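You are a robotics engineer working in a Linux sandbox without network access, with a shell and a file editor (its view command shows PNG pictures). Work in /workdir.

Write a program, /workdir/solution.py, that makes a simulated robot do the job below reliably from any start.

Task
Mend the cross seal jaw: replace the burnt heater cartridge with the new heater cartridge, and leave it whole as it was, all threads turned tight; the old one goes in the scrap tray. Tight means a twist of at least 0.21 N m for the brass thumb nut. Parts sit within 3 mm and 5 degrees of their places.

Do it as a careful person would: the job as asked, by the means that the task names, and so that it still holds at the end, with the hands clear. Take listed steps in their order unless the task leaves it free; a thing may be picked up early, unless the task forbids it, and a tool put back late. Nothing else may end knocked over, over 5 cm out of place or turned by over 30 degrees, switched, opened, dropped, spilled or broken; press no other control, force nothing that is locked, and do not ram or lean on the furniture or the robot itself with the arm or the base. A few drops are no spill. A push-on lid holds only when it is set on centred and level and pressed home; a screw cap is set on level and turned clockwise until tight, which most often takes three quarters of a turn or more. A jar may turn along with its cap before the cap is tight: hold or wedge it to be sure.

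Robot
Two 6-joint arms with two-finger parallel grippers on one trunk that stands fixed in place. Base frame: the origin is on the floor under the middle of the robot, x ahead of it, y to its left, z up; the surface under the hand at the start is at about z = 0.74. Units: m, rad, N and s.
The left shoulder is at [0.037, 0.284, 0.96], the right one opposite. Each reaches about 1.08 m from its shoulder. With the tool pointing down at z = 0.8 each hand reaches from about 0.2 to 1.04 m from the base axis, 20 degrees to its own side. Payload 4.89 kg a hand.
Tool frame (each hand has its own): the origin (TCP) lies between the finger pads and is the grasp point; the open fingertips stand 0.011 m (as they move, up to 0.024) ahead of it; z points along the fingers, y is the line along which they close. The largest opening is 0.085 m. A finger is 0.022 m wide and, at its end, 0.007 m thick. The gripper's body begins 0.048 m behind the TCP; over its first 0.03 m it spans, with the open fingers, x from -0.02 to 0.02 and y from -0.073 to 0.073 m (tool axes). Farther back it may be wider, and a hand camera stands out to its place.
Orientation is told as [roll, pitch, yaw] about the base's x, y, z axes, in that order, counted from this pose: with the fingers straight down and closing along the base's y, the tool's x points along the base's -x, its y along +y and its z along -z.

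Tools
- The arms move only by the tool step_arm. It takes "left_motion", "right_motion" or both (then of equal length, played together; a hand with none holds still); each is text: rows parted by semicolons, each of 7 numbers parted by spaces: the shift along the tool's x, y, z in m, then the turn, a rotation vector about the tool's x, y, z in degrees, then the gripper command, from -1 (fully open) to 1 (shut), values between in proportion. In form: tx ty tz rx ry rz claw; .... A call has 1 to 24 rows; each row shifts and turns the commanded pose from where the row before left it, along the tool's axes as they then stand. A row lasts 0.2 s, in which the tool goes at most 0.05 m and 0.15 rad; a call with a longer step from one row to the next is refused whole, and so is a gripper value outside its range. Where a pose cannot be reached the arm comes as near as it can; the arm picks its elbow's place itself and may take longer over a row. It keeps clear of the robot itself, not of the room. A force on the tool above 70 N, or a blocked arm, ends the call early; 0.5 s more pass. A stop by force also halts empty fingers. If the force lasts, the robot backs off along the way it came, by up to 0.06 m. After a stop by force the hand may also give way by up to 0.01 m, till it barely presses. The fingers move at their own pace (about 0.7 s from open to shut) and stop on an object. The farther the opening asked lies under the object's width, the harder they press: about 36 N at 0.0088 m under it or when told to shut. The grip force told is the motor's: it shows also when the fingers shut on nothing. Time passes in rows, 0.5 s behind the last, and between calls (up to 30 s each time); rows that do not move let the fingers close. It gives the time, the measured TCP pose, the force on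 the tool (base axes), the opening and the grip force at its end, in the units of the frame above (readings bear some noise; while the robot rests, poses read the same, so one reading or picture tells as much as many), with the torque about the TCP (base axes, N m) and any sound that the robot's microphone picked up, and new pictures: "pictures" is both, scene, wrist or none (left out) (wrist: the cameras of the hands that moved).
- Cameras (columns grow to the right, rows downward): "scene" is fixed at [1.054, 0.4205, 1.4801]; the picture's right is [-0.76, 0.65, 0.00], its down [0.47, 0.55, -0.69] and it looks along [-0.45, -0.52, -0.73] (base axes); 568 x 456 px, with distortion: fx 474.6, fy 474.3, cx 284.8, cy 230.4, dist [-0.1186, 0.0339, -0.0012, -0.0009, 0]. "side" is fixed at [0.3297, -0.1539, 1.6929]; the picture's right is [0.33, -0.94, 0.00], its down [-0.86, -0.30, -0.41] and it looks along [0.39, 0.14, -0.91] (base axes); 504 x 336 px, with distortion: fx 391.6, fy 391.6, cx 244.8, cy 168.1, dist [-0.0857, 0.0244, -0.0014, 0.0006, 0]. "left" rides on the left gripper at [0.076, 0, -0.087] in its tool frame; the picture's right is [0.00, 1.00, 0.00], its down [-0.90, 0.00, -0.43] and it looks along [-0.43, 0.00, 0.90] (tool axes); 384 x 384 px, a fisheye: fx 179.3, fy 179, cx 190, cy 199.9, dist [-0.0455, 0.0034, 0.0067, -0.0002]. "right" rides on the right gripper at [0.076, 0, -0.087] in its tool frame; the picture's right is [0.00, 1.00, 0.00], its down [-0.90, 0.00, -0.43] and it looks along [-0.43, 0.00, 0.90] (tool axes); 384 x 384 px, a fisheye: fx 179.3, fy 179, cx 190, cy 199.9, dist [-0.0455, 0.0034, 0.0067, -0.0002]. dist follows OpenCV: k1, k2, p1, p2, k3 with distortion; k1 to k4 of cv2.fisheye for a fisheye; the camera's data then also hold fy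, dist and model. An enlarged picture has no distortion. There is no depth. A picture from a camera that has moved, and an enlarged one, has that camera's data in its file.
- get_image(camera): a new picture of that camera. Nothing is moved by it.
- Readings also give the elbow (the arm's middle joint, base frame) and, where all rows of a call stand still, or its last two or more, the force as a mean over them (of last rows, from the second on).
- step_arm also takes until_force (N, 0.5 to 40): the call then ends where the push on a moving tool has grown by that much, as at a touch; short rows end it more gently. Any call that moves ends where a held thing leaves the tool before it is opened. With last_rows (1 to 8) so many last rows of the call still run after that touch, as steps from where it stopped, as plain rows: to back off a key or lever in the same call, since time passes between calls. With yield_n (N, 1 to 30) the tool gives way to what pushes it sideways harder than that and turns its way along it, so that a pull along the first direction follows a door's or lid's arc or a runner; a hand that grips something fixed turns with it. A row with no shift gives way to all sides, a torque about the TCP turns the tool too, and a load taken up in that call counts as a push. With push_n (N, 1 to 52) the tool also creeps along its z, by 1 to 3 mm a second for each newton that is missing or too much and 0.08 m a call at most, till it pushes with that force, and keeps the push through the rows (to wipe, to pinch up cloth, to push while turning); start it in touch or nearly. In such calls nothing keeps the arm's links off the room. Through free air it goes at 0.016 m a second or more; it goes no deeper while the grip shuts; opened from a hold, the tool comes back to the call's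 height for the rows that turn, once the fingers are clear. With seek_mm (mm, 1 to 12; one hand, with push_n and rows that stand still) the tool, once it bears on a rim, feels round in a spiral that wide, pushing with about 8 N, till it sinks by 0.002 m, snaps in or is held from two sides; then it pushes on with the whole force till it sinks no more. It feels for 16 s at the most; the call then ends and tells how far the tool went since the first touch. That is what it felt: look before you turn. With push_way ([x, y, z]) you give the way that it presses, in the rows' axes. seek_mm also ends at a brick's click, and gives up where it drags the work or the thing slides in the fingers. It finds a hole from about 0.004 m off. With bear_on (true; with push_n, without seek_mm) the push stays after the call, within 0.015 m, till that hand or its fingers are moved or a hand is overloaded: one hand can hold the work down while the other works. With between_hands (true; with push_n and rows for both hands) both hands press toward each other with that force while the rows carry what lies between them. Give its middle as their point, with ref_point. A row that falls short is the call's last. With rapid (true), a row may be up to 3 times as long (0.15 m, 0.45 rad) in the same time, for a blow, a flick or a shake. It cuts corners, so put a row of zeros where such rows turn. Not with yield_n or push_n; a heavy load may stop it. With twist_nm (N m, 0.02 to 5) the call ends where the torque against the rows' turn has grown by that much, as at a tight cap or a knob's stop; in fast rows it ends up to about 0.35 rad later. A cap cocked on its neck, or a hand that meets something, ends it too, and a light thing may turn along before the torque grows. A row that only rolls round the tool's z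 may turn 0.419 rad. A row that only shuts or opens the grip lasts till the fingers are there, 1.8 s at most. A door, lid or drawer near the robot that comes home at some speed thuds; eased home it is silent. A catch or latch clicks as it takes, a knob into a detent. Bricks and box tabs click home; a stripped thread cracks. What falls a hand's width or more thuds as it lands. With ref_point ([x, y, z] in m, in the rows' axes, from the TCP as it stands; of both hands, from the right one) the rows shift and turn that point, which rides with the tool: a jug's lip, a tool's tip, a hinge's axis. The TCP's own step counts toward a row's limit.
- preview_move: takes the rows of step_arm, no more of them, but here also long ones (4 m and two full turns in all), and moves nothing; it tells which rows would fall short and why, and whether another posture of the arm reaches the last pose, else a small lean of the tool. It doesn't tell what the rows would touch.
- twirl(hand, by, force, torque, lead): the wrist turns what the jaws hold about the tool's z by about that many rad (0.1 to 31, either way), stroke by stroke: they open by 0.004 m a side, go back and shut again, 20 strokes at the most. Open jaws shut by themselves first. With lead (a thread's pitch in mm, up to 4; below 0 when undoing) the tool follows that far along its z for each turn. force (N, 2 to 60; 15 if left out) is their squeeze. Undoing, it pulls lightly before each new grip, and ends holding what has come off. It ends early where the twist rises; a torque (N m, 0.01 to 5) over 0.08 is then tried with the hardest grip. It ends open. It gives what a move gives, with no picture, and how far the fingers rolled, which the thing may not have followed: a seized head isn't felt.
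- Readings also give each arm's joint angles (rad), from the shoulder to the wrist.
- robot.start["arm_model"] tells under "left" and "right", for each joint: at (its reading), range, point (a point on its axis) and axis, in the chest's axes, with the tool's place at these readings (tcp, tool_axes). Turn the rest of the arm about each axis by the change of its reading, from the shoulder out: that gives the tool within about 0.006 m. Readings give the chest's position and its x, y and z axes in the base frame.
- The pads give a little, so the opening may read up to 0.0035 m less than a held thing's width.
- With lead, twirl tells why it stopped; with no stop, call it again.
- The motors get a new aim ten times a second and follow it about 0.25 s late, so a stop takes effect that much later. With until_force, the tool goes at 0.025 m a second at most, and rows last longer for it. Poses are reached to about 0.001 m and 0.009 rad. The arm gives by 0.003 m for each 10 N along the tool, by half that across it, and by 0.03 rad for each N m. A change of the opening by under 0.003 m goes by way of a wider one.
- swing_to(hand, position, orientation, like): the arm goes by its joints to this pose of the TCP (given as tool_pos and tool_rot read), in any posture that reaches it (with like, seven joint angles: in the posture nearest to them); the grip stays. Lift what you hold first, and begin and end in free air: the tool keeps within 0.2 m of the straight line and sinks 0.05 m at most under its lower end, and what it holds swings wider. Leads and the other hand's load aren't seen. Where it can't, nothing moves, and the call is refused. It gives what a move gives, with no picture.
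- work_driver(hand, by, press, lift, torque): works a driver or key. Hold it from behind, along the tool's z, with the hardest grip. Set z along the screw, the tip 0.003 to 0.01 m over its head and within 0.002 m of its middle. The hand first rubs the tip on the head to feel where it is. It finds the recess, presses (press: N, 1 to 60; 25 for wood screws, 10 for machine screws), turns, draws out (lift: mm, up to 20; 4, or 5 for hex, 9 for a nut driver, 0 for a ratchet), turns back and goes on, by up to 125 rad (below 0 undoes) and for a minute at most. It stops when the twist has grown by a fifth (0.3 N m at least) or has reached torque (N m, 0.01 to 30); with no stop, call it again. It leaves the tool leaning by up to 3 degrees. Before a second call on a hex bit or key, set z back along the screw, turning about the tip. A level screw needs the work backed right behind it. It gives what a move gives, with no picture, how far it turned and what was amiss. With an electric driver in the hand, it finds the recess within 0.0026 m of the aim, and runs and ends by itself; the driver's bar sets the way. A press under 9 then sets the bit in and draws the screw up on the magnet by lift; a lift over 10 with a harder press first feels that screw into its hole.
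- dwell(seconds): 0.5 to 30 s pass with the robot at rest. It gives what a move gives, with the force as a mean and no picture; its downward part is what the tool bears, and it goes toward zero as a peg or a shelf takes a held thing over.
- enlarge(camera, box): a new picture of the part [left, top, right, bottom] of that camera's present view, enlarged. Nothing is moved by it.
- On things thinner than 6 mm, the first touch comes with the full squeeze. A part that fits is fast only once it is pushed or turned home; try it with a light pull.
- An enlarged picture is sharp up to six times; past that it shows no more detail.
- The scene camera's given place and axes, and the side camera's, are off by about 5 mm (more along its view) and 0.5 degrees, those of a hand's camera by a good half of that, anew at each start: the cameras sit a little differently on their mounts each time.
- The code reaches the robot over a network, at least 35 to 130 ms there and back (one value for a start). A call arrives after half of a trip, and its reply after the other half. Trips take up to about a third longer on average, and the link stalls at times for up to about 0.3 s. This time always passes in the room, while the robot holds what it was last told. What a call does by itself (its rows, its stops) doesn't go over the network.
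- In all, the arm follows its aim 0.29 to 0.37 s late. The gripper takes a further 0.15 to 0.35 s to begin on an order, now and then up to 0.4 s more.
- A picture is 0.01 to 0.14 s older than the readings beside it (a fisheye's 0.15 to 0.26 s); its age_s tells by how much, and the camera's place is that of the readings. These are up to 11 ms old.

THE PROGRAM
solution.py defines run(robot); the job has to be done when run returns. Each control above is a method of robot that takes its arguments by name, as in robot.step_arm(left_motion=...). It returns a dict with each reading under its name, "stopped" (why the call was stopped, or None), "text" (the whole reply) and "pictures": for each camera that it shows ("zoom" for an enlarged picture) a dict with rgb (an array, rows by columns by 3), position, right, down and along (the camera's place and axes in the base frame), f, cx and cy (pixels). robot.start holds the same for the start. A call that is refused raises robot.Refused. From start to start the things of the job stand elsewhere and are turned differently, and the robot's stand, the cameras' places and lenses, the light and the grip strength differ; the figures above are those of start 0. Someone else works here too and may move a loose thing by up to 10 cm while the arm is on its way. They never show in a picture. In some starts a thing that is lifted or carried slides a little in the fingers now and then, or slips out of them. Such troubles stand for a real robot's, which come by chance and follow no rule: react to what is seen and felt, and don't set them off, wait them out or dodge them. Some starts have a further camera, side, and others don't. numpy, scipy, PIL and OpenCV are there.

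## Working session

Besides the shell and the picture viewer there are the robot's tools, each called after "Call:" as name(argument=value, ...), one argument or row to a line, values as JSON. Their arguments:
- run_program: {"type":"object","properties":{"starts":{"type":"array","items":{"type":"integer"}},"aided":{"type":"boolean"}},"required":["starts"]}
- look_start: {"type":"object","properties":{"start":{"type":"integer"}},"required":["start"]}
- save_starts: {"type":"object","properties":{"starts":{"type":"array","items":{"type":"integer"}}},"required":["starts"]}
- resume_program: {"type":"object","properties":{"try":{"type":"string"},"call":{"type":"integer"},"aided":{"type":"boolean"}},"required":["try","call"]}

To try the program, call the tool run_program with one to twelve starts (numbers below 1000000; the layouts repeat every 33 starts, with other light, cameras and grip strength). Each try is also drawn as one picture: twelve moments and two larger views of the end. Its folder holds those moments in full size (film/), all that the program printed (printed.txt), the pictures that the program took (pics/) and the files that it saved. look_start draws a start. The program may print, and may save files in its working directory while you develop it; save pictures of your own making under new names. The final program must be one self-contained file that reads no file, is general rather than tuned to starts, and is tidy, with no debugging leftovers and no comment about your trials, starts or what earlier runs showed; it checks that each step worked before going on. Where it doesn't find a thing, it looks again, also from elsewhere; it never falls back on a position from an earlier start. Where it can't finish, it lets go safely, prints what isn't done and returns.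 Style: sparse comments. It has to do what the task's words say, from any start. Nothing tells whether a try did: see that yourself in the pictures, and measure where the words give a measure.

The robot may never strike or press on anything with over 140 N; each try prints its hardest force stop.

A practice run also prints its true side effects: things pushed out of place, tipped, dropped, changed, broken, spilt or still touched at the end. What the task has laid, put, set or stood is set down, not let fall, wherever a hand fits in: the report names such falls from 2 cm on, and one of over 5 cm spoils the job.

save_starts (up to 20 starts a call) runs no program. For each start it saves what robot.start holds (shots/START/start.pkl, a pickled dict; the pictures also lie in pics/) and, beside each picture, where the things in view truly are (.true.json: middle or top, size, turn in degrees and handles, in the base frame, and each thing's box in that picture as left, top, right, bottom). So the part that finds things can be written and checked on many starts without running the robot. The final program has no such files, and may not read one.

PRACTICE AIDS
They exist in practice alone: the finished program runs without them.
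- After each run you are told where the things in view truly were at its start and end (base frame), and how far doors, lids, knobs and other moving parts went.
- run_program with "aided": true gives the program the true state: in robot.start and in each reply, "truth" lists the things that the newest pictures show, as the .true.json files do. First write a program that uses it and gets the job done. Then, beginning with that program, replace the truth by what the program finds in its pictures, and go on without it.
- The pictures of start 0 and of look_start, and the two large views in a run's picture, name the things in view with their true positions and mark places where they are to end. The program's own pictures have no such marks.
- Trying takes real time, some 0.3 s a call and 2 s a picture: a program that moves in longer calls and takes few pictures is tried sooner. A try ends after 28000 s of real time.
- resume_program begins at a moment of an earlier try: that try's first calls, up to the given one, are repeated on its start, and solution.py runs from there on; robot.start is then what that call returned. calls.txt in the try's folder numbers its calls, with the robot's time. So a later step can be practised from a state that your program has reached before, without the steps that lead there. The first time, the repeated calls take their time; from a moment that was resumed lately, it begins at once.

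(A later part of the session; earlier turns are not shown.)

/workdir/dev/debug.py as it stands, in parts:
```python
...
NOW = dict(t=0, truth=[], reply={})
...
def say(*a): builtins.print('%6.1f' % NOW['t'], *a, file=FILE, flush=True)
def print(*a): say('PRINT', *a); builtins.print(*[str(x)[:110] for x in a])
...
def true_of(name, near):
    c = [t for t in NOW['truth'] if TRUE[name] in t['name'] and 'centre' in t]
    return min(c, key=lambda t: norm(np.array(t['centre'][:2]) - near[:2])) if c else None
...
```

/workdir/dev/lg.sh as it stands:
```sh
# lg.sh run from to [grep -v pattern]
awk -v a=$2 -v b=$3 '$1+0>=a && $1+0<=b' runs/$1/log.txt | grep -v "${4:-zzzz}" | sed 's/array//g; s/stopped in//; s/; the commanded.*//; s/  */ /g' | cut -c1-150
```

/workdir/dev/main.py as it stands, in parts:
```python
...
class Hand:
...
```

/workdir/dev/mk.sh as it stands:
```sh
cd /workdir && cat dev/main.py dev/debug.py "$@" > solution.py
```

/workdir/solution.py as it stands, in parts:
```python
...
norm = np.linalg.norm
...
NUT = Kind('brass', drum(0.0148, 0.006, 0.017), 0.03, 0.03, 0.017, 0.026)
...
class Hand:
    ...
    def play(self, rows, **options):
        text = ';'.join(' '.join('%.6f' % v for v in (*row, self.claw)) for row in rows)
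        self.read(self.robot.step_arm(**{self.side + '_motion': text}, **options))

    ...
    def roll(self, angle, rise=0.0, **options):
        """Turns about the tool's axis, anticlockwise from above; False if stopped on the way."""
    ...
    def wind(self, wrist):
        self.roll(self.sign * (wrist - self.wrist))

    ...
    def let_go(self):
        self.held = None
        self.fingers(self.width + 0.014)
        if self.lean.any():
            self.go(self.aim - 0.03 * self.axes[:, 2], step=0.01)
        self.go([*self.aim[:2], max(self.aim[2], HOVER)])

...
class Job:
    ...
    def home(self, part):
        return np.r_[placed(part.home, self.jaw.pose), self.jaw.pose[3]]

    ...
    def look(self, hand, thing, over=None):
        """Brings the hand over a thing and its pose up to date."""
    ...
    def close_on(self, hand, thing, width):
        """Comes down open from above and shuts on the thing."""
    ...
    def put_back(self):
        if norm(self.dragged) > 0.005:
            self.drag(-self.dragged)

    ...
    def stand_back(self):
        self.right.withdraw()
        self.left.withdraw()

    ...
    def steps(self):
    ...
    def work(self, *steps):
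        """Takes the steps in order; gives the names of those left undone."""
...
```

Call:
run_program(
  starts=[2024,2025,2026,2027,2028,2029,2030,2031,2032,2045,2051,2040],
)

```text
start 2024: the program ran to its end; ended at 904 s after 511 calls; force stops 0; side effects: none; picture: runs/043_start2024/film.png
truly, at the start (base frame, m): spare jaw block middle [0.793, 0.078, 0.78], turned -73.0 degrees; new heater cartridge middle [0.637, 0.045, 0.746], turned -143.0 degrees; ribbed crimp bar middle [0.793, 0.078, 0.784], turned -73.0 degrees; ceramic bush middle [0.772, 0.143, 0.798], turned -73.0 degrees; ceramic bush middle [0.813, 0.013, 0.798], turned -73.0 degrees; brass thumb nut middle [0.772, 0.143, 0.814], turned -73.0 degrees; brass thumb nut middle [0.813, 0.013, 0.814], turned -73.0 degrees; scrap tray top [0.745, -0.2, 0.744], turned -90.0 degrees; scrap tray middle [0.745, -0.2, 0.756], turned -90.0 degrees
truly, at the end (base frame, m): spare jaw block middle [0.793, 0.078, 0.78], turned -73.0 degrees; new heater cartridge middle [0.792, 0.078, 0.779], turned 107.0 degrees; ribbed crimp bar middle [0.792, 0.077, 0.784], turned -73.0 degrees; ceramic bush middle [0.772, 0.142, 0.798], turned -73.0 degrees; ceramic bush middle [0.812, 0.013, 0.798], turned -73.0 degrees; brass thumb nut middle [0.772, 0.143, 0.814], turned 111.0 degrees; brass thumb nut middle [0.813, 0.013, 0.814], turned 108.0 degrees; burnt heater cartridge middle [0.749, -0.202, 0.75], turned 90.0 degrees; scrap tray top [0.745, -0.2, 0.744], turned -90.0 degrees; scrap tray middle [0.745, -0.2, 0.756], turned -90.0 degrees
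the fingers met something on the way to the crimp bar; trying again
Done: the new cartridge is in, both nuts are tight, the burnt one is in the scrap tray.

start 2025: the program ran to its end; ended at 879 s after 498 calls; force stops 0; side effects: none; picture: runs/043_start2025/film.png
truly, at the start (base frame, m): spare jaw block middle [0.603, 0.077, 0.78], turned -65.0 degrees; new heater cartridge middle [0.846, 0.16, 0.746], turned 127.0 degrees; ribbed crimp bar middle [0.603, 0.077, 0.784], turned -65.0 degrees; ceramic bush middle [0.574, 0.138, 0.798], turned -65.0 degrees; ceramic bush middle [0.632, 0.015, 0.798], turned -65.0 degrees; brass thumb nut middle [0.574, 0.138, 0.814], turned -65.0 degrees; brass thumb nut middle [0.632, 0.015, 0.814], turned -65.0 degrees; scrap tray top [0.825, -0.02, 0.744], turned 133.0 degrees; scrap tray middle [0.825, -0.02, 0.756], turned 133.0 degrees
truly, at the end (base frame, m): spare jaw block middle [0.603, 0.077, 0.78], turned -65.0 degrees; new heater cartridge middle [0.602, 0.078, 0.779], turned 115.0 degrees; ribbed crimp bar middle [0.604, 0.077, 0.784], turned -65.0 degrees; ceramic bush middle [0.574, 0.138, 0.798], turned -65.0 degrees; ceramic bush middle [0.631, 0.015, 0.798], turned -45.0 degrees; brass thumb nut middle [0.574, 0.138, 0.814], turned 125.0 degrees; brass thumb nut middle [0.632, 0.015, 0.814], turned 123.0 degrees; burnt heater cartridge middle [0.828, -0.021, 0.75], turned -47.0 degrees; scrap tray top [0.825, -0.02, 0.744], turned 133.0 degrees
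Done: the new cartridge is in, both nuts are tight, the burnt one is in the scrap tray.

start 2026: the program ran to its end; ended at 909 s after 550 calls; force stops 0; side effects: none; picture: runs/043_start2026/film.png
truly, at the start (base frame, m): spare jaw block middle [0.743, -0.023, 0.78], turned -56.0 degrees; new heater cartridge middle [0.865, 0.228, 0.746], turned -69.0 degrees; ribbed crimp bar middle [0.743, -0.023, 0.784], turned -56.0 degrees; ceramic bush middle [0.705, 0.033, 0.798], turned -56.0 degrees; ceramic bush middle [0.781, -0.08, 0.798], turned -56.0 degrees; brass thumb nut middle [0.705, 0.033, 0.814], turned -56.0 degrees; brass thumb nut middle [0.781, -0.08, 0.814], turned -56.0 degrees; scrap tray top [0.845, -0.25, 0.744], turned -90.0 degrees; scrap tray middle [0.845, -0.25, 0.756], turned -90.0 degrees
truly, at the end (base frame, m): spare jaw block middle [0.743, -0.023, 0.78], turned -56.0 degrees; new heater cartridge middle [0.743, -0.024, 0.779], turned -56.0 degrees; ribbed crimp bar middle [0.743, -0.023, 0.784], turned -56.0 degrees; ceramic bush middle [0.705, 0.033, 0.798], turned -56.0 degrees; ceramic bush middle [0.781, -0.08, 0.798], turned -57.0 degrees; brass thumb nut middle [0.705, 0.033, 0.814], turned 131.0 degrees; brass thumb nut middle [0.781, -0.08, 0.814], turned 132.0 degrees; burnt heater cartridge middle [0.845, -0.248, 0.75], turned -89.0 degrees; scrap tray top [0.845, -0.25, 0.744], turned -90.0 degrees
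the crimp bar slipped out of the fingers; trying again
the crimp bar slipped out of the fingers; trying again
Done: the new cartridge is in, both nuts are tight, the burnt one is in the scrap tray.

start 2027: the program ran to its end; ended at 875 s after 517 calls; force stops 0; side effects: none; picture: runs/043_start2027/film.png
truly, at the start (base frame, m): spare jaw block middle [0.854, 0.064, 0.78], turned -90.0 degrees; new heater cartridge middle [0.77, 0.116, 0.746], turned -87.0 degrees; ribbed crimp bar middle [0.854, 0.064, 0.784], turned -90.0 degrees; ceramic bush middle [0.854, 0.132, 0.798], turned -90.0 degrees; ceramic bush middle [0.855, -0.004, 0.798], turned -90.0 degrees; brass thumb nut middle [0.854, 0.132, 0.814], turned -90.0 degrees; brass thumb nut middle [0.855, -0.004, 0.814], turned -90.0 degrees; scrap tray top [0.845, -0.2, 0.744], turned -90.0 degrees; scrap tray middle [0.845, -0.2, 0.756], turned -90.0 degrees
truly, at the end (base frame, m): spare jaw block middle [0.851, 0.071, 0.78], turned -89.0 degrees; new heater cartridge middle [0.852, 0.07, 0.779], turned 91.0 degrees; ribbed crimp bar middle [0.852, 0.071, 0.784], turned -89.0 degrees; ceramic bush middle [0.851, 0.14, 0.798], turned -89.0 degrees; ceramic bush middle [0.851, 0.004, 0.798], turned -89.0 degrees; brass thumb nut middle [0.85, 0.139, 0.814], turned 97.0 degrees; brass thumb nut middle [0.852, 0.003, 0.814], turned 97.0 degrees; burnt heater cartridge middle [0.85, -0.203, 0.751], turned -90.0 degrees; scrap tray top [0.848, -0.2, 0.744], turned -90.0 degrees
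Done: the new cartridge is in, both nuts are tight, the burnt one is in the scrap tray.

start 2028: the program ran to its end; ended at 1092 s after 654 calls; force stops 0; side effects: none; picture: runs/043_start2028/film.png
truly, at the start (base frame, m): spare jaw block middle [0.823, 0.143, 0.78], turned -90.0 degrees; new heater cartridge middle [0.937, 0.217, 0.746], turned -101.0 degrees; ribbed crimp bar middle [0.823, 0.143, 0.784], turned -90.0 degrees; ceramic bush middle [0.823, 0.211, 0.798], turned -90.0 degrees; ceramic bush middle [0.823, 0.075, 0.798], turned -90.0 degrees; brass thumb nut middle [0.823, 0.211, 0.814], turned -90.0 degrees; brass thumb nut middle [0.823, 0.075, 0.814], turned -90.0 degrees; scrap tray top [0.895, -0.2, 0.744], turned -90.0 degrees; scrap tray middle [0.895, -0.2, 0.756], turned -90.0 degrees
truly, at the end (base frame, m): spare jaw block middle [0.823, 0.143, 0.78], turned -90.0 degrees; new heater cartridge middle [0.823, 0.142, 0.779], turned -90.0 degrees; ribbed crimp bar middle [0.822, 0.143, 0.784], turned -90.0 degrees; ceramic bush middle [0.824, 0.211, 0.798], turned -90.0 degrees; ceramic bush middle [0.823, 0.076, 0.798], turned -90.0 degrees; brass thumb nut middle [0.823, 0.211, 0.814], turned -114.0 degrees; brass thumb nut middle [0.823, 0.075, 0.814], turned 97.0 degrees; burnt heater cartridge middle [0.887, -0.196, 0.75], turned 90.0 degrees; scrap tray top [0.892, -0.2, 0.744], turned -90.0 degrees
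the fingers missed the thumb nut; trying again
the thumb nut slipped out of the fingers; trying again
the fingers missed the thumb nut; trying again
Done: the new cartridge is in, both nuts are tight, the burnt one is in the scrap tray.

start 2029: the program ran to its end; ended at 836 s after 479 calls; force stops 0; side effects: none; picture: runs/043_start2029/film.png
truly, at the start (base frame, m): spare jaw block middle [0.723, 0.235, 0.78], turned -65.0 degrees; new heater cartridge middle [0.903, 0.134, 0.746], turned 128.0 degrees; ribbed crimp bar middle [0.723, 0.235, 0.784], turned -65.0 degrees; ceramic bush middle [0.694, 0.296, 0.798], turned -65.0 degrees; ceramic bush middle [0.752, 0.173, 0.798], turned -65.0 degrees; brass thumb nut middle [0.694, 0.296, 0.814], turned -65.0 degrees; brass thumb nut middle [0.752, 0.173, 0.814], turned -65.0 degrees; scrap tray top [0.945, -0.2, 0.744], turned -90.0 degrees; scrap tray middle [0.945, -0.2, 0.756], turned -90.0 degrees
truly, at the end (base frame, m): spare jaw block middle [0.723, 0.235, 0.78], turned -65.0 degrees; new heater cartridge middle [0.723, 0.235, 0.779], turned 115.0 degrees; ribbed crimp bar middle [0.723, 0.234, 0.784], turned -65.0 degrees; ceramic bush middle [0.694, 0.297, 0.798], turned -65.0 degrees; ceramic bush middle [0.752, 0.173, 0.798], turned -64.0 degrees; brass thumb nut middle [0.694, 0.296, 0.814], turned 125.0 degrees; brass thumb nut middle [0.752, 0.173, 0.814], turned 116.0 degrees; burnt heater cartridge middle [0.944, -0.197, 0.75], turned -90.0 degrees; scrap tray top [0.945, -0.2, 0.744], turned -90.0 degrees
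Done: the new cartridge is in, both nuts are tight, the burnt one is in the scrap tray.

start 2030: the program ran to its end; ended at 844 s after 482 calls; force stops 0; side effects: none; picture: runs/043_start2030/film.png
truly, at the start (base frame, m): spare jaw block middle [0.78, 0.026, 0.78], turned -91.0 degrees; new heater cartridge middle [0.934, 0.238, 0.746], turned -141.0 degrees; ribbed crimp bar middle [0.78, 0.026, 0.784], turned -91.0 degrees; ceramic bush middle [0.781, 0.094, 0.798], turned -91.0 degrees; ceramic bush middle [0.779, -0.042, 0.798], turned -91.0 degrees; brass thumb nut middle [0.781, 0.094, 0.814], turned -91.0 degrees; brass thumb nut middle [0.779, -0.042, 0.814], turned -91.0 degrees; scrap tray top [0.895, -0.25, 0.744], turned -90.0 degrees
truly, at the end (base frame, m): spare jaw block middle [0.78, 0.026, 0.78], turned -91.0 degrees; new heater cartridge middle [0.78, 0.025, 0.779], turned -91.0 degrees; ribbed crimp bar middle [0.78, 0.026, 0.784], turned -91.0 degrees; ceramic bush middle [0.781, 0.094, 0.798], turned -91.0 degrees; ceramic bush middle [0.779, -0.042, 0.798], turned -91.0 degrees; brass thumb nut middle [0.781, 0.094, 0.814], turned 85.0 degrees; brass thumb nut middle [0.779, -0.042, 0.814], turned 92.0 degrees; burnt heater cartridge middle [0.897, -0.248, 0.75], turned 90.0 degrees; scrap tray top [0.896, -0.25, 0.744], turned -90.0 degrees
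Done: the new cartridge is in, both nuts are tight, the burnt one is in the scrap tray.

start 2031: the program ran to its end; ended at 871 s after 511 calls; force stops 0; side effects: none; picture: runs/043_start2031/film.png
truly, at the start (base frame, m): spare jaw block middle [0.705, 0.037, 0.78], turned -127.0 degrees; new heater cartridge middle [0.772, 0.215, 0.746], turned 7.0 degrees; ribbed crimp bar middle [0.705, 0.037, 0.784], turned -127.0 degrees; ceramic bush middle [0.746, 0.092, 0.798], turned -127.0 degrees; ceramic bush middle [0.665, -0.017, 0.798], turned -127.0 degrees; brass thumb nut middle [0.746, 0.092, 0.814], turned -127.0 degrees; brass thumb nut middle [0.665, -0.017, 0.814], turned -127.0 degrees; scrap tray top [0.745, -0.25, 0.744], turned -90.0 degrees; scrap tray middle [0.745, -0.25, 0.756], turned -90.0 degrees; jaw leaflet middle [1.004, -0.06, 0.873], turned -91.0 degrees
truly, at the end (base frame, m): spare jaw block middle [0.705, 0.037, 0.78], turned -127.0 degrees; new heater cartridge middle [0.705, 0.037, 0.779], turned 53.0 degrees; ribbed crimp bar middle [0.705, 0.037, 0.784], turned -127.0 degrees; ceramic bush middle [0.747, 0.092, 0.798], turned -127.0 degrees; ceramic bush middle [0.664, -0.017, 0.798], turned -126.0 degrees; brass thumb nut middle [0.746, 0.092, 0.814], turned 128.0 degrees; brass thumb nut middle [0.665, -0.017, 0.814], turned 58.0 degrees; burnt heater cartridge middle [0.749, -0.255, 0.75], turned -90.0 degrees; scrap tray top [0.745, -0.25, 0.744], turned -90.0 degrees; scrap tray middle [0.745, -0.25, 0.756], turned -90.0 degrees
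the fingers missed the thumb nut; trying again
Done: the new cartridge is in, both nuts are tight, the burnt one is in the scrap tray.

start 2032: the program ran to its end; ended at 874 s after 481 calls; force stops 0; side effects: none; picture: runs/043_start2032/film.png
truly, at the start (base frame, m): spare jaw block middle [0.795, 0.112, 0.78], turned -46.0 degrees; new heater cartridge middle [0.795, 0.34, 0.746], turned 102.0 degrees; ribbed crimp bar middle [0.795, 0.112, 0.784], turned -46.0 degrees; ceramic bush middle [0.747, 0.161, 0.798], turned -46.0 degrees; ceramic bush middle [0.842, 0.063, 0.798], turned -46.0 degrees; brass thumb nut middle [0.747, 0.161, 0.814], turned -46.0 degrees; brass thumb nut middle [0.842, 0.063, 0.814], turned -46.0 degrees; scrap tray top [0.895, -0.2, 0.744], turned -90.0 degrees; scrap tray middle [0.895, -0.2, 0.756], turned -90.0 degrees
truly, at the end (base frame, m): spare jaw block middle [0.794, 0.112, 0.78], turned -46.0 degrees; new heater cartridge middle [0.795, 0.111, 0.779], turned 134.0 degrees; ribbed crimp bar middle [0.795, 0.111, 0.784], turned -46.0 degrees; ceramic bush middle [0.747, 0.161, 0.798], turned -45.0 degrees; ceramic bush middle [0.841, 0.063, 0.798], turned -46.0 degrees; brass thumb nut middle [0.747, 0.161, 0.814], turned 140.0 degrees; brass thumb nut middle [0.842, 0.063, 0.814], turned 140.0 degrees; burnt heater cartridge middle [0.89, -0.196, 0.75], turned -90.0 degrees; scrap tray top [0.887, -0.2, 0.744], turned -90.0 degrees
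Done: the new cartridge is in, both nuts are tight, the burnt one is in the scrap tray.

start 2045: the program ran to its end; ended at 821 s after 474 calls; force stops 0; side effects: none; picture: runs/043_start2045/film.png
truly, at the start (base frame, m): spare jaw block middle [0.671, 0.079, 0.78], turned -118.0 degrees; new heater cartridge middle [0.522, 0.192, 0.746], turned -58.0 degrees; ribbed crimp bar middle [0.671, 0.079, 0.784], turned -118.0 degrees; ceramic bush middle [0.703, 0.139, 0.798], turned -118.0 degrees; ceramic bush middle [0.64, 0.019, 0.798], turned -118.0 degrees; brass thumb nut middle [0.703, 0.139, 0.814], turned -118.0 degrees; brass thumb nut middle [0.64, 0.019, 0.814], turned -118.0 degrees; scrap tray top [0.745, -0.2, 0.744], turned -90.0 degrees; scrap tray middle [0.745, -0.2, 0.756], turned -90.0 degrees
truly, at the end (base frame, m): spare jaw block middle [0.671, 0.079, 0.78], turned -118.0 degrees; new heater cartridge middle [0.671, 0.079, 0.779], turned 62.0 degrees; ribbed crimp bar middle [0.671, 0.079, 0.784], turned -118.0 degrees; ceramic bush middle [0.704, 0.14, 0.798], turned -108.0 degrees; ceramic bush middle [0.639, 0.019, 0.798], turned -118.0 degrees; brass thumb nut middle [0.703, 0.139, 0.814], turned 66.0 degrees; brass thumb nut middle [0.64, 0.019, 0.814], turned 71.0 degrees; burnt heater cartridge middle [0.755, -0.205, 0.75], turned -90.0 degrees; scrap tray top [0.748, -0.2, 0.744], turned -90.0 degrees; scrap tray middle [0.748, -0.2, 0.756], turned -90.0 degrees
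Done: the new cartridge is in, both nuts are tight, the burnt one is in the scrap tray.

start 2051: the program ran to its end; ended at 802 s after 461 calls; force stops 0; side effects: none; picture: runs/043_start2051/film.png
truly, at the start (base frame, m): spare jaw block middle [0.708, 0.211, 0.78], turned -45.0 degrees; new heater cartridge middle [0.707, 0.447, 0.746], turned 142.0 degrees; ribbed crimp bar middle [0.708, 0.211, 0.784], turned -45.0 degrees; ceramic bush middle [0.66, 0.259, 0.798], turned -45.0 degrees; ceramic bush middle [0.756, 0.162, 0.798], turned -45.0 degrees; brass thumb nut middle [0.66, 0.259, 0.814], turned -45.0 degrees; brass thumb nut middle [0.756, 0.162, 0.814], turned -45.0 degrees; scrap tray top [0.706, -0.039, 0.744], turned 179.0 degrees; scrap tray middle [0.706, -0.039, 0.756], turned 179.0 degrees
truly, at the end (base frame, m): spare jaw block middle [0.708, 0.211, 0.78], turned -45.0 degrees; new heater cartridge middle [0.707, 0.211, 0.779], turned 135.0 degrees; ribbed crimp bar middle [0.708, 0.211, 0.784], turned -45.0 degrees; ceramic bush middle [0.659, 0.258, 0.798], turned -45.0 degrees; ceramic bush middle [0.755, 0.162, 0.798], turned -57.0 degrees; brass thumb nut middle [0.66, 0.259, 0.814], turned 140.0 degrees; brass thumb nut middle [0.756, 0.162, 0.814], turned 141.0 degrees; burnt heater cartridge middle [0.704, -0.04, 0.75], turned 0.0 degrees; scrap tray top [0.706, -0.039, 0.744], turned 179.0 degrees
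Done: the new cartridge is in, both nuts are tight, the burnt one is in the scrap tray.

start 2040: the program ran to its end; ended at 818 s after 468 calls; force stops 0; side effects: none; picture: runs/043_start2040/film.png
truly, at the start (base frame, m): spare jaw block middle [0.812, 0.096, 0.78], turned -104.0 degrees; new heater cartridge middle [0.682, 0.239, 0.746], turned 60.0 degrees; ribbed crimp bar middle [0.812, 0.096, 0.784], turned -104.0 degrees; ceramic bush middle [0.829, 0.162, 0.798], turned -104.0 degrees; ceramic bush middle [0.796, 0.03, 0.798], turned -104.0 degrees; brass thumb nut middle [0.829, 0.162, 0.814], turned -104.0 degrees; brass thumb nut middle [0.796, 0.03, 0.814], turned -104.0 degrees; scrap tray top [0.845, -0.2, 0.744], turned -90.0 degrees; scrap tray middle [0.845, -0.2, 0.756], turned -90.0 degrees
truly, at the end (base frame, m): spare jaw block middle [0.812, 0.096, 0.78], turned -104.0 degrees; new heater cartridge middle [0.812, 0.095, 0.778], turned 76.0 degrees; ribbed crimp bar middle [0.812, 0.096, 0.784], turned -104.0 degrees; ceramic bush middle [0.83, 0.162, 0.798], turned -104.0 degrees; ceramic bush middle [0.796, 0.031, 0.798], turned -104.0 degrees; brass thumb nut middle [0.829, 0.162, 0.814], turned 82.0 degrees; brass thumb nut middle [0.796, 0.03, 0.814], turned 77.0 degrees; burnt heater cartridge middle [0.845, -0.203, 0.75], turned -90.0 degrees; scrap tray top [0.845, -0.2, 0.744], turned -90.0 degrees
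Done: the new cartridge is in, both nuts are tight, the burnt one is in the scrap tray.
```

```bash
cd /workdir; cp solution.py dev/final_043.py; python3 - <<'EOF'
import cv2, numpy as np, glob
ims=[]
for d in sorted(glob.glob('/workdir/runs/043_start*')):
    f=sorted(glob.glob(d+'/film/*.png'))[-1]
    im=cv2.resize(cv2.imread(f),(420,336)); cv2.putText(im,d[-4:],(3,16),0,0.6,(0,255,255),2); ims.append(im)
cv2.imwrite('/workdir/view/a.png',np.vstack([np.hstack(ims[i:i+4]) for i in (0,4,8)]))
# end truth copied from the run report: jaw x y yaw, cartridge x y yaw, bar x y yaw, bushes, nuts (mm)
E={2024:[(793,78,-73),(792,78,107),(792,77,-73),(772,142),(812,13),(772,143),(813,13)],
2025:[(603,77,-65),(602,78,115),(604,77,-65),(574,138),(631,15),(574,138),(632,15)],
2026:[(743,-23,-56),(743,-24,-56),(743,-23,-56),(705,33),(781,-80),(705,33),(781,-80)],
2027:[(851,71,-89),(852,70,91),(852,71,-89),(851,140),(851,4),(850,139),(852,3)],
2028:[(823,143,-90),(823,142,-90),(822,143,-90),(824,211),(823,76),(823,211),(823,75)],
2029:[(723,235,-65),(723,235,115),(723,234,-65),(694,297),(752,173),(694,296),(752,173)],
2030:[(780,26,-91),(780,25,-91),(780,26,-91),(781,94),(779,-42),(781,94),(779,-42)],
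2031:[(705,37,-127),(705,37,53),(705,37,-127),(747,92),(664,-17),(746,92),(665,-17)],
2032:[(794,112,-46),(795,111,134),(795,111,-46),(747,161),(841,63),(747,161),(842,63)],
2045:[(671,79,-118),(671,79,62),(671,79,-118),(704,140),(639,19),(703,139),(640,19)],
2051:[(708,211,-45),(707,211,135),(708,211,-45),(659,258),(755,162),(660,259),(756,162)],
2040:[(812,96,-104),(812,95,76),(812,96,-104),(830,162),(796,31),(829,162),(796,30)]}
for s,e in E.items():
    j=np.array(e[0][:2]); a=np.radians(e[0][2]); u=np.array([np.cos(a),np.sin(a)])
    print(s,[round(float(np.linalg.norm(np.array(p[:2])-j-u*k)),1) for p,k in zip(e[1:],(0,0,-68,68,-68,68))],[(p[2]-e[0][2]+90)%180-90 for p in e[1:3]])
EOF
cat > dev/x_twist.py <<'EOF'

def _run(robot):
    job = Job(robot); h = job.left
    print('undone', job.work(*list(job.steps())[:-1]))
    for nut in job.nuts:
        job.look(h, job.jaw, nut.home); nut.pose = job.home(nut)
        y0 = true_of(nut.name, nut.pose)['yaw']
        h.wind(0); job.close_on(h, nut, NUT.width); h.play([[0] * 6] * 3)
        t0 = NOW['reply']['left_torque'][2]; seen = []
        for _ in range(40):
            h.roll(-0.006); seen.append(NOW['reply']['left_torque'][2] - t0)
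            if abs(seen[-1]) > 0.25: break
        h.roll(0.006 * len(seen)); h.let_go(); job.look(h, job.jaw, nut.home)
        print('nut yaw', y0, '->', true_of(nut.name, nut.pose)['yaw'], 'twist %.2f after %.1f deg of wrist' % (abs(seen[-1]), np.degrees(0.006 * len(seen))))
    job.put_back(); job.stand_back()
EOF
sh dev/mk.sh dev/x_twist.py; python3 -c "import solution"
```

```text
2024 [1.0, 1.4, 1.5, 0.9, 1.1, 0.1] [0, 0]
2025 [1.4, 1.0, 0.7, 0.8, 0.7, 0.5] [0, 0]
2026 [1.0, 0.0, 0.4, 0.6, 0.4, 0.6] [0, 0]
2027 [1.4, 1.0, 1.6, 1.5, 0.2, 0.2] [0, 0]
2028 [1.0, 1.0, 1.0, 1.0, 0.0, 0.0] [0, 0]
2029 [0.0, 1.0, 0.5, 0.5, 0.7, 0.5] [0, 0]
2030 [1.0, 0.0, 0.2, 0.2, 0.2, 0.2] [0, 0]
2031 [0.0, 0.0, 1.3, 0.3, 0.7, 1.0] [0, 0]
2032 [1.4, 1.4, 0.3, 0.3, 0.3, 0.8] [0, 0]
2045 [0.0, 0.0, 1.4, 0.1, 0.1, 0.9] [0, 0]
2051 [1.0, 0.0, 1.4, 1.4, 0.1, 0.9] [0, 0]
2040 [1.0, 0.0, 1.5, 1.1, 0.5, 0.5] [0, 0]
```

View /workdir/view/a.png

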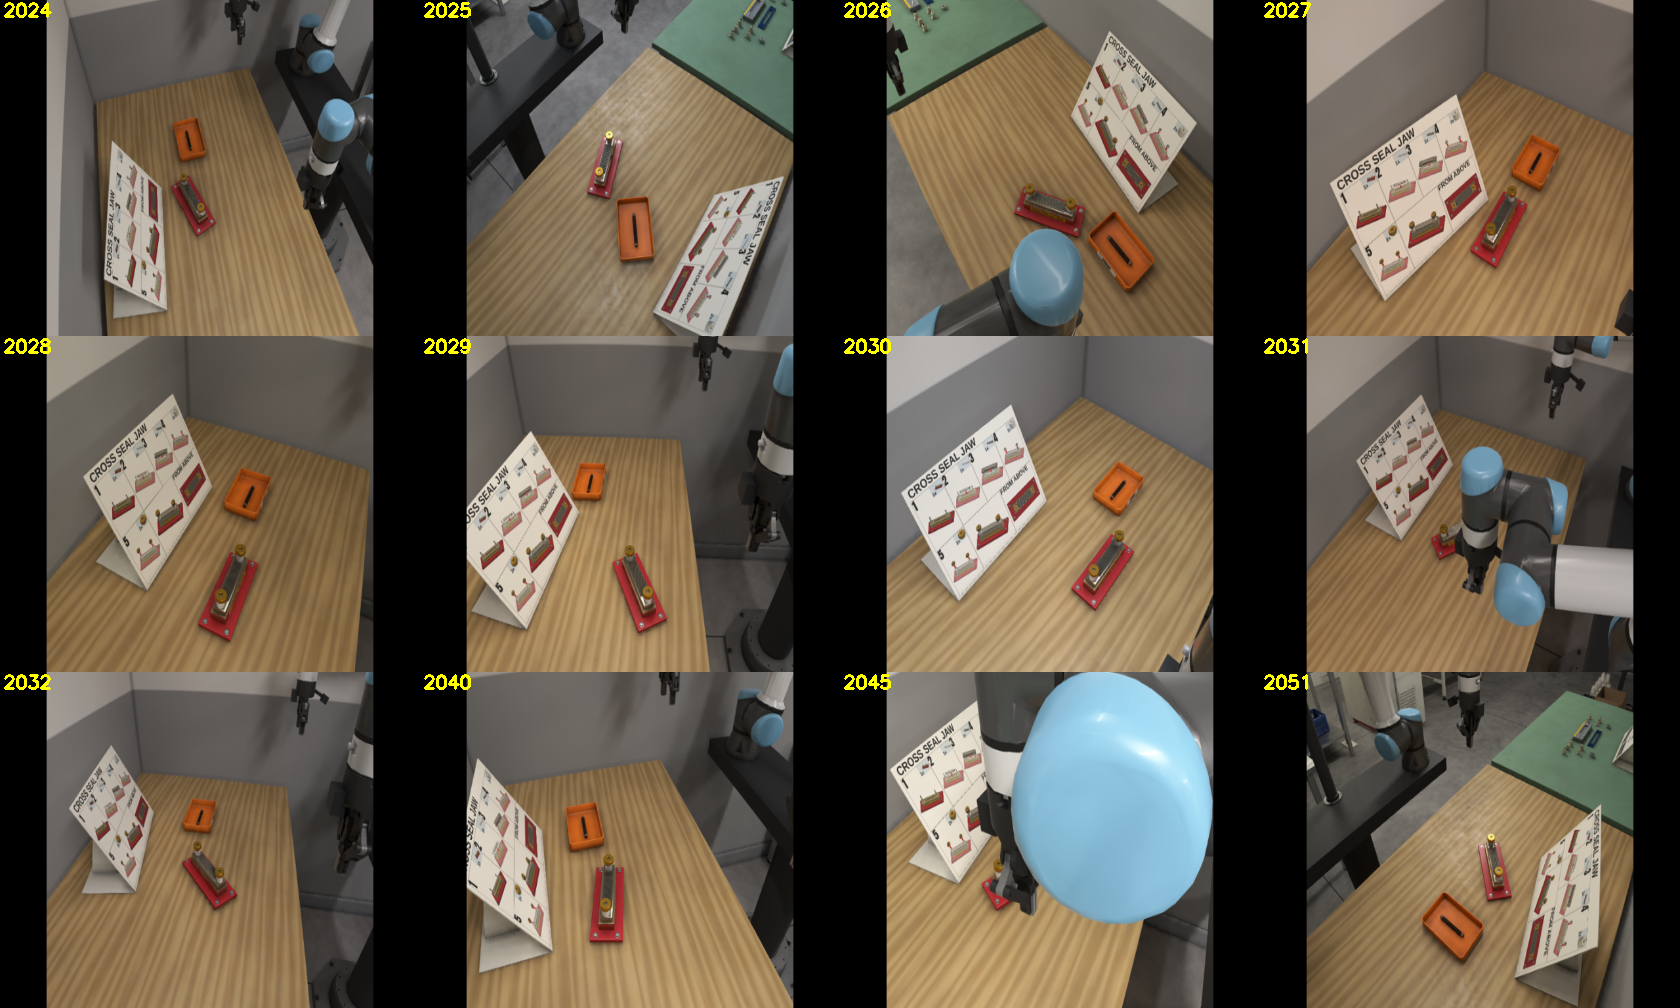

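Call:
run_program(
  starts=[2030,2031,2027,2025],
  aided=true,
)

```text
start 2030: the program ran to its end; ended at 881 s after 505 calls; force stops 0; side effects: none; picture: runs/044_start2030/film.png
truly, at the start (base frame, m): spare jaw block middle [0.78, 0.026, 0.78], turned -91.0 degrees; new heater cartridge middle [0.934, 0.238, 0.746], turned -141.0 degrees; ribbed crimp bar middle [0.78, 0.026, 0.784], turned -91.0 degrees; ceramic bush middle [0.781, 0.094, 0.798], turned -91.0 degrees; ceramic bush middle [0.779, -0.042, 0.798], turned -91.0 degrees; brass thumb nut middle [0.781, 0.094, 0.814], turned -91.0 degrees; brass thumb nut middle [0.779, -0.042, 0.814], turned -91.0 degrees; scrap tray top [0.895, -0.25, 0.744], turned -90.0 degrees
truly, at the end (base frame, m): spare jaw block middle [0.78, 0.026, 0.78], turned -91.0 degrees; new heater cartridge middle [0.78, 0.025, 0.778], turned -91.0 degrees; ribbed crimp bar middle [0.781, 0.026, 0.784], turned -91.0 degrees; ceramic bush middle [0.781, 0.094, 0.798], turned -91.0 degrees; ceramic bush middle [0.779, -0.041, 0.798], turned -91.0 degrees; brass thumb nut middle [0.781, 0.094, 0.814], turned 90.0 degrees; brass thumb nut middle [0.779, -0.042, 0.814], turned 92.0 degrees; burnt heater cartridge middle [0.895, -0.248, 0.75], turned 90.0 degrees; scrap tray top [0.895, -0.25, 0.744], turned -90.0 degrees
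undone []
nut yaw 92.0 -> 92.0 twist 0.28 after 1.0 deg of wrist
nut yaw 90.0 -> 90.0 twist 0.26 after 0.7 deg of wrist

start 2031: the program ran to its end; ended at 1132 s after 674 calls; force stops 0; side effects: none; picture: runs/044_start2031/film.png
truly, at the start (base frame, m): spare jaw block middle [0.705, 0.037, 0.78], turned -127.0 degrees; new heater cartridge middle [0.772, 0.215, 0.746], turned 7.0 degrees; ribbed crimp bar middle [0.705, 0.037, 0.784], turned -127.0 degrees; ceramic bush middle [0.746, 0.092, 0.798], turned -127.0 degrees; ceramic bush middle [0.665, -0.017, 0.798], turned -127.0 degrees; brass thumb nut middle [0.746, 0.092, 0.814], turned -127.0 degrees; brass thumb nut middle [0.665, -0.017, 0.814], turned -127.0 degrees; scrap tray top [0.745, -0.25, 0.744], turned -90.0 degrees; scrap tray middle [0.745, -0.25, 0.756], turned -90.0 degrees; jaw leaflet middle [1.004, -0.06, 0.873], turned -91.0 degrees
truly, at the end (base frame, m): spare jaw block middle [0.705, 0.038, 0.78], turned -127.0 degrees; new heater cartridge middle [0.705, 0.037, 0.779], turned 54.0 degrees; ribbed crimp bar middle [0.705, 0.037, 0.784], turned -127.0 degrees; ceramic bush middle [0.747, 0.092, 0.798], turned -127.0 degrees; ceramic bush middle [0.664, -0.016, 0.798], turned -127.0 degrees; brass thumb nut middle [0.746, 0.092, 0.814], turned 122.0 degrees; brass thumb nut middle [0.665, -0.017, 0.814], turned 50.0 degrees; burnt heater cartridge middle [0.74, -0.254, 0.75], turned -90.0 degrees; scrap tray top [0.738, -0.25, 0.744], turned -90.0 degrees; scrap tray middle [0.738, -0.25, 0.756], turned -90.0 degrees
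the thumb nut slipped out of the fingers; trying again
undone []
nut yaw 52.0 -> 50.0 twist 0.28 after 2.8 deg of wrist
nut yaw 127.0 -> 122.0 twist 0.05 after 13.8 deg of wrist

start 2027: the program ran to its end; ended at 924 s after 555 calls; force stops 0; side effects: none; picture: runs/044_start2027/film.png
truly, at the start (base frame, m): spare jaw block middle [0.854, 0.064, 0.78], turned -90.0 degrees; new heater cartridge middle [0.77, 0.116, 0.746], turned -87.0 degrees; ribbed crimp bar middle [0.854, 0.064, 0.784], turned -90.0 degrees; ceramic bush middle [0.854, 0.132, 0.798], turned -90.0 degrees; ceramic bush middle [0.855, -0.004, 0.798], turned -90.0 degrees; brass thumb nut middle [0.854, 0.132, 0.814], turned -90.0 degrees; brass thumb nut middle [0.855, -0.004, 0.814], turned -90.0 degrees; scrap tray top [0.845, -0.2, 0.744], turned -90.0 degrees; scrap tray middle [0.845, -0.2, 0.756], turned -90.0 degrees
truly, at the end (base frame, m): spare jaw block middle [0.849, 0.071, 0.78], turned -90.0 degrees; new heater cartridge middle [0.849, 0.071, 0.779], turned 90.0 degrees; ribbed crimp bar middle [0.849, 0.071, 0.784], turned -90.0 degrees; ceramic bush middle [0.849, 0.14, 0.798], turned -89.0 degrees; ceramic bush middle [0.848, 0.003, 0.798], turned -90.0 degrees; brass thumb nut middle [0.849, 0.139, 0.814], turned 97.0 degrees; brass thumb nut middle [0.849, 0.003, 0.814], turned 99.0 degrees; burnt heater cartridge middle [0.849, -0.201, 0.75], turned -90.0 degrees; scrap tray top [0.845, -0.2, 0.744], turned -90.0 degrees
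undone []
nut yaw 99.0 -> 99.0 twist 0.27 after 1.0 deg of wrist
nut yaw 98.0 -> 97.0 twist 0.31 after 1.4 deg of wrist

start 2025: the program ran to its end; ended at 911 s after 519 calls; force stops 0; side effects: none; picture: runs/044_start2025/film.png
truly, at the start (base frame, m): spare jaw block middle [0.603, 0.077, 0.78], turned -65.0 degrees; new heater cartridge middle [0.846, 0.16, 0.746], turned 127.0 degrees; ribbed crimp bar middle [0.603, 0.077, 0.784], turned -65.0 degrees; ceramic bush middle [0.574, 0.138, 0.798], turned -65.0 degrees; ceramic bush middle [0.632, 0.015, 0.798], turned -65.0 degrees; brass thumb nut middle [0.574, 0.138, 0.814], turned -65.0 degrees; brass thumb nut middle [0.632, 0.015, 0.814], turned -65.0 degrees; scrap tray top [0.825, -0.02, 0.744], turned 133.0 degrees; scrap tray middle [0.825, -0.02, 0.756], turned 133.0 degrees
truly, at the end (base frame, m): spare jaw block middle [0.603, 0.077, 0.78], turned -65.0 degrees; new heater cartridge middle [0.603, 0.077, 0.779], turned 115.0 degrees; ribbed crimp bar middle [0.603, 0.077, 0.784], turned -65.0 degrees; ceramic bush middle [0.574, 0.139, 0.798], turned -65.0 degrees; ceramic bush middle [0.631, 0.015, 0.798], turned -65.0 degrees; brass thumb nut middle [0.574, 0.138, 0.814], turned 121.0 degrees; brass thumb nut middle [0.632, 0.015, 0.814], turned 123.0 degrees; burnt heater cartridge middle [0.828, -0.02, 0.75], turned -47.0 degrees; scrap tray top [0.825, -0.02, 0.744], turned 133.0 degrees
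undone []
nut yaw 121.0 -> 121.0 twist 0.28 after 0.7 deg of wrist
nut yaw 124.0 -> 123.0 twist 0.32 after 2.1 deg of wrist
```

```bash
cd /workdir; sh dev/lg.sh 044_start2031 560 1200 | grep -v REJECTED | head -120; grep twirl runs/044_start20*/calls.txt runs/043_start*/calls.txt | sed 's/runs.//; s/.calls.txt//' | tr '\n' ';'
```

```text
 563.1 see v27 scrap tray (0.747 -0.252 89) q 0.79 moved 1.0 err [ 2. -2.4] -0.2 tilt 0 
 573.1 down True (0.747 -0.252)
 575.0 see v28 scrap tray (0.741 -0.251 89) q 0.93 moved 6.2 err [ 1.2 -3.3] -0.2 tilt 0 
 576.9 see v29 scrap tray (0.741 -0.251 89) q 0.93 moved 0.2 err [ 1.2 -3.1] -0.3 tilt 0 
 576.9 == put_on new cartridge
 585.6 see v30 new cartridge (0.772 0.216 6) q 1.00 moved 0.2 err [-0.5 0.5] -0.2 tilt 0 
 598.1 shut left [772.7 215.4 765.1] 0.0124 [ 0.1 -0.1 -0.1]
 599.8 lifted new cartridge w 0.0124 off [ 0.3 0. 25.1] in hand [ 1.2 -0.5 18.5] tilt 0
 607.7 see v31 jaw (0.706 0.037 53) q 1.00 moved 0.3 err [-0.7 -0.1] 0.1 tilt 0 
 616.3 sink True dz 0.3 F [0.1 2.5 4.2] in hand [ 0.8 0.3 19.2] tilt 0
 629.3 tap 0.7842 +0.2 F [ 0.3 0.3 -0.1]
 638.5 tap 0.7842 +0.2 F [ 0.3 -0.2 0.2]
 638.5 == put_on crimp bar
 641.1 see v32 crimp bar (0.540 0.109 53) q 1.00 moved 0.3 err [-0.5 0.2] 0.4 tilt 0 
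 652.0 shut left [540.2 108.8 766.8] 0.0341 [-0.2 0.1 0.6]
 653.8 lifted crimp bar w 0.0341 off [ 0.4 -0. 26.8] in hand [ 1.1 -0.1 18.5] tilt 0
 656.3 see v33 jaw (0.706 0.038 53) q 0.97 moved 0.1 err [-0.8 -0.1] 0.2 tilt 0 
 666.8 sink True dz -0.2 F [-0.7 0.2 0.7] in hand [ 1. -0.2 18.6] tilt 0
 679.3 tap 0.7929 -0.1 F [ 0.2 -1.2 -0.3]
 679.3 == put_on ceramic bush
 681.6 see v34 ceramic bush (0.575 0.040 53) q 1.00 moved 0.7 err [-0. 0.5] 0.0 tilt 0 
 694.0 shut left [574.5 39.4 766.7] 0.0221 [-0.1 -0. 0.2]
 695.7 lifted ceramic bush w 0.0221 off [-0.7 0. 26.7] in hand [-0.9 0.3 18.4] tilt 0
 697.8 see v35 jaw (0.705 0.038 53) q 0.99 moved 0.4 err [-1. 0.3] 0.3 tilt 0 
 707.8 sink True dz -0.4 F [-1.3 0.6 6.2] in hand [-0.7 0.4 18.3] tilt 0
 711.6 == put_on ceramic bush
 714.3 see v36 ceramic bush (0.825 0.156 53) q 1.00 moved 0.5 err [-0.6 0.5] 0.0 tilt 0 
 726.6 shut left [823.9 156.3 765.7] 0.022 [0.1 0. 0.1]
 728.4 lifted ceramic bush w 0.022 off [-0.2 -0. 25.7] in hand [ 1. -0.2 17.4] tilt 0
 730.5 see v37 jaw (0.706 0.037 53) q 0.96 moved 0.7 err [-0.7 -0.4] 0.0 tilt 0 
 740.3 sink True dz -0.2 F [-1.4 -0.4 3.9] in hand [ 0.6 -0.3 17.5] tilt 0
 744.2 == put_on thumb nut
 746.9 see v38 thumb nut (0.604 -0.100 68) q 1.00 moved 0.2 err [-0.6 0.4] 0.0 tilt 0 
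 759.0 shut left [ 604.3 -100.1 765.9] 0.0293 [ 0. 0. -0.]
 760.7 lifted thumb nut w 0.0293 off [ 0.3 0. 25.9] in hand [ 0. -0.2 17.5] tilt 0
 762.9 see v39 jaw (0.706 0.038 53) q 0.99 moved 1.0 err [-1.4 0.3] 0.3 tilt 0 
 776.7 sink False dz 5.8 F [0.4 0. 0.3] in hand [ 0.4 -0.1 16.9] tilt 0
 791.1 sink True dz -1.2 F [-4.6 2.3 3.4] in hand [ 0.6 -0.2 16.9] tilt 0
 797.4 fast True
 880.8 tight z 0.8300
 893.7 tap 0.8229 -0.1 F [0.6 0.1 0.4]
 893.7 == put_on thumb nut
 899.0 see v40 thumb nut (0.655 0.144 -21) q 1.00 moved 0.6 err [-0.7 0.4] 0.0 tilt 0 
 909.1 shut left [655.5 144.3 766.3] 0.0296 [-0.1 -0.2 0.4]
 910.9 lifted thumb nut w 0.0296 off [ 0.5 -0. 26.3] in hand [ 1.2 -0.3 18.2] tilt 0
 914.8 see v41 jaw (0.706 0.037 53) q 0.98 moved 1.1 err [-0.2 0.2] 0.1 tilt 0 
 924.7 sink True dz -0.9 F [ 1.5 -2.6 1.8] in hand [ 0.8 -0.1 17.6] tilt 0
 931.1 fast True
1010.9 tight z 0.8300
1023.7 tap 0.8229 -0.1 F [0.3 0.6 1. ]
1023.7 PRINT undone []
1026.0 see v42 jaw (0.706 0.038 53) q 0.99 moved 1.2 err [-0.8 -0.3] 0.3 tilt 0 
1057.3 see v43 jaw (0.706 0.038 53) q 0.99 moved 0.7 err [-0.2 -0.6] 0.3 tilt 0 
1057.3 PRINT nut yaw 52.0 -> 50.0 twist 0.28 after 2.8 deg of wrist
1059.8 see v44 jaw (0.706 0.037 53) q 0.97 moved 0.7 err [ 0.2 -1.1] 0.2 tilt 0 
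1126.5 see v45 jaw (0.706 0.037 53) q 0.96 moved 0.3 err [-0.1 -1.2] 0.2 tilt 0 
1126.5 PRINT nut yaw 127.0 -> 122.0 twist 0.05 after 13.8 deg of wrist
044_start2025:402 701.5 s twirl;044_start2025:464 836.1 s twirl;044_start2027:424 703.9 s twirl;044_start2027:485 829.7 s twirl;044_start2030:397 681.9 s twirl;044_start2030:455 808.3 s twirl;044_start2031:518 880.8 s twirl;044_start2031:579 1010.9 s twirl;043_start2024:430 739.8 s twirl;043_start2024:499 884.7 s twirl;043_start2025:424 724.8 s twirl;043_start2025:486 860.9 s twirl;043_start2026:477 765.1 s twirl;043_start2026:538 891.2 s twirl;043_start2027:427 706.6 s twirl;043_start2027:490 835.1 s twirl;043_start2028:417 686.4 s twirl;043_start2028:642 1075.0 s twirl;043_start2029:403 682.2 s twirl;043_start2029:467 818.6 s twirl;043_start2030:411 696.3 s twirl;043_start2030:470 825.6 s twirl;043_start2031:416 696.6 s twirl;043_start2031:499 853.3 s twirl;043_start2032:408 718.0 s twirl;043_start2032:469 854.7 s twirl;043_start2040:393 671.3 s twirl;043_start2040:456 799.7 s twirl;043_start2045:399 674.3 s twirl;043_start2045:462 803.5 s twirl;043_start2051:389 656.6 s twirl;043_start2051:449 784.8 s twirl;
```

```bash
cd /workdir; cat > dev/x_twist.py <<'EOF'

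def tz(): return NOW['reply']['left_torque'][2]
def nyaw(h):
    t = true_of('thumb nut', h.pos); return t and t['yaw']
_roll = Hand.roll
def roll(hand, angle, rise=0.0, **o):
    r = _roll(hand, angle, rise, **o)
    if 'twist_nm' in o: say('  stroke', r, 'nut', nyaw(hand), 'wrist %.2f' % hand.wrist, 'z %.4f' % hand.pos[2], 'tz %.2f' % tz(), 'F', hand.force, hand.stopped[:90])
    return r
Hand.roll = roll
_read = Hand.read
def read(hand, reply):
    _read(hand, reply)
    if 'rolled' in reply.get('text', ''): say('  TWIRL nut', nyaw(hand), reply['text'].replace('\n', ' | ')[:900])
Hand.read = read
def test(job, nut):
    h = job.left
    job.look(h, job.jaw, nut.home); nut.pose = job.home(nut)
    y0 = nyaw(h)
    h.wind(0); job.close_on(h, nut, NUT.width); h.play([[0] * 6] * 3)
    t0 = tz(); seen = []; y1 = nyaw(h)
    for _ in range(30):
        h.roll(-0.006); seen.append((round(tz() - t0, 2), nyaw(h)))
        if abs(seen[-1][0]) > 0.25: break
    say('  TEST', y0, y1, 'w', h.width, seen)
    h.let_go()
    print('nut yaw', y0, '->', seen[-1][1], 'twist %.2f' % max(abs(s[0]) for s in seen), len(seen))
def _run(robot):
    job = Job(robot); h = job.left
    job.work(*list(job.steps())[:-1])
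    for nut in job.nuts: test(job, nut)
    job.put_back(); job.stand_back()
EOF
sh dev/mk.sh dev/x_twist.py; python3 -c "import solution"
```

```text
(no output)
```

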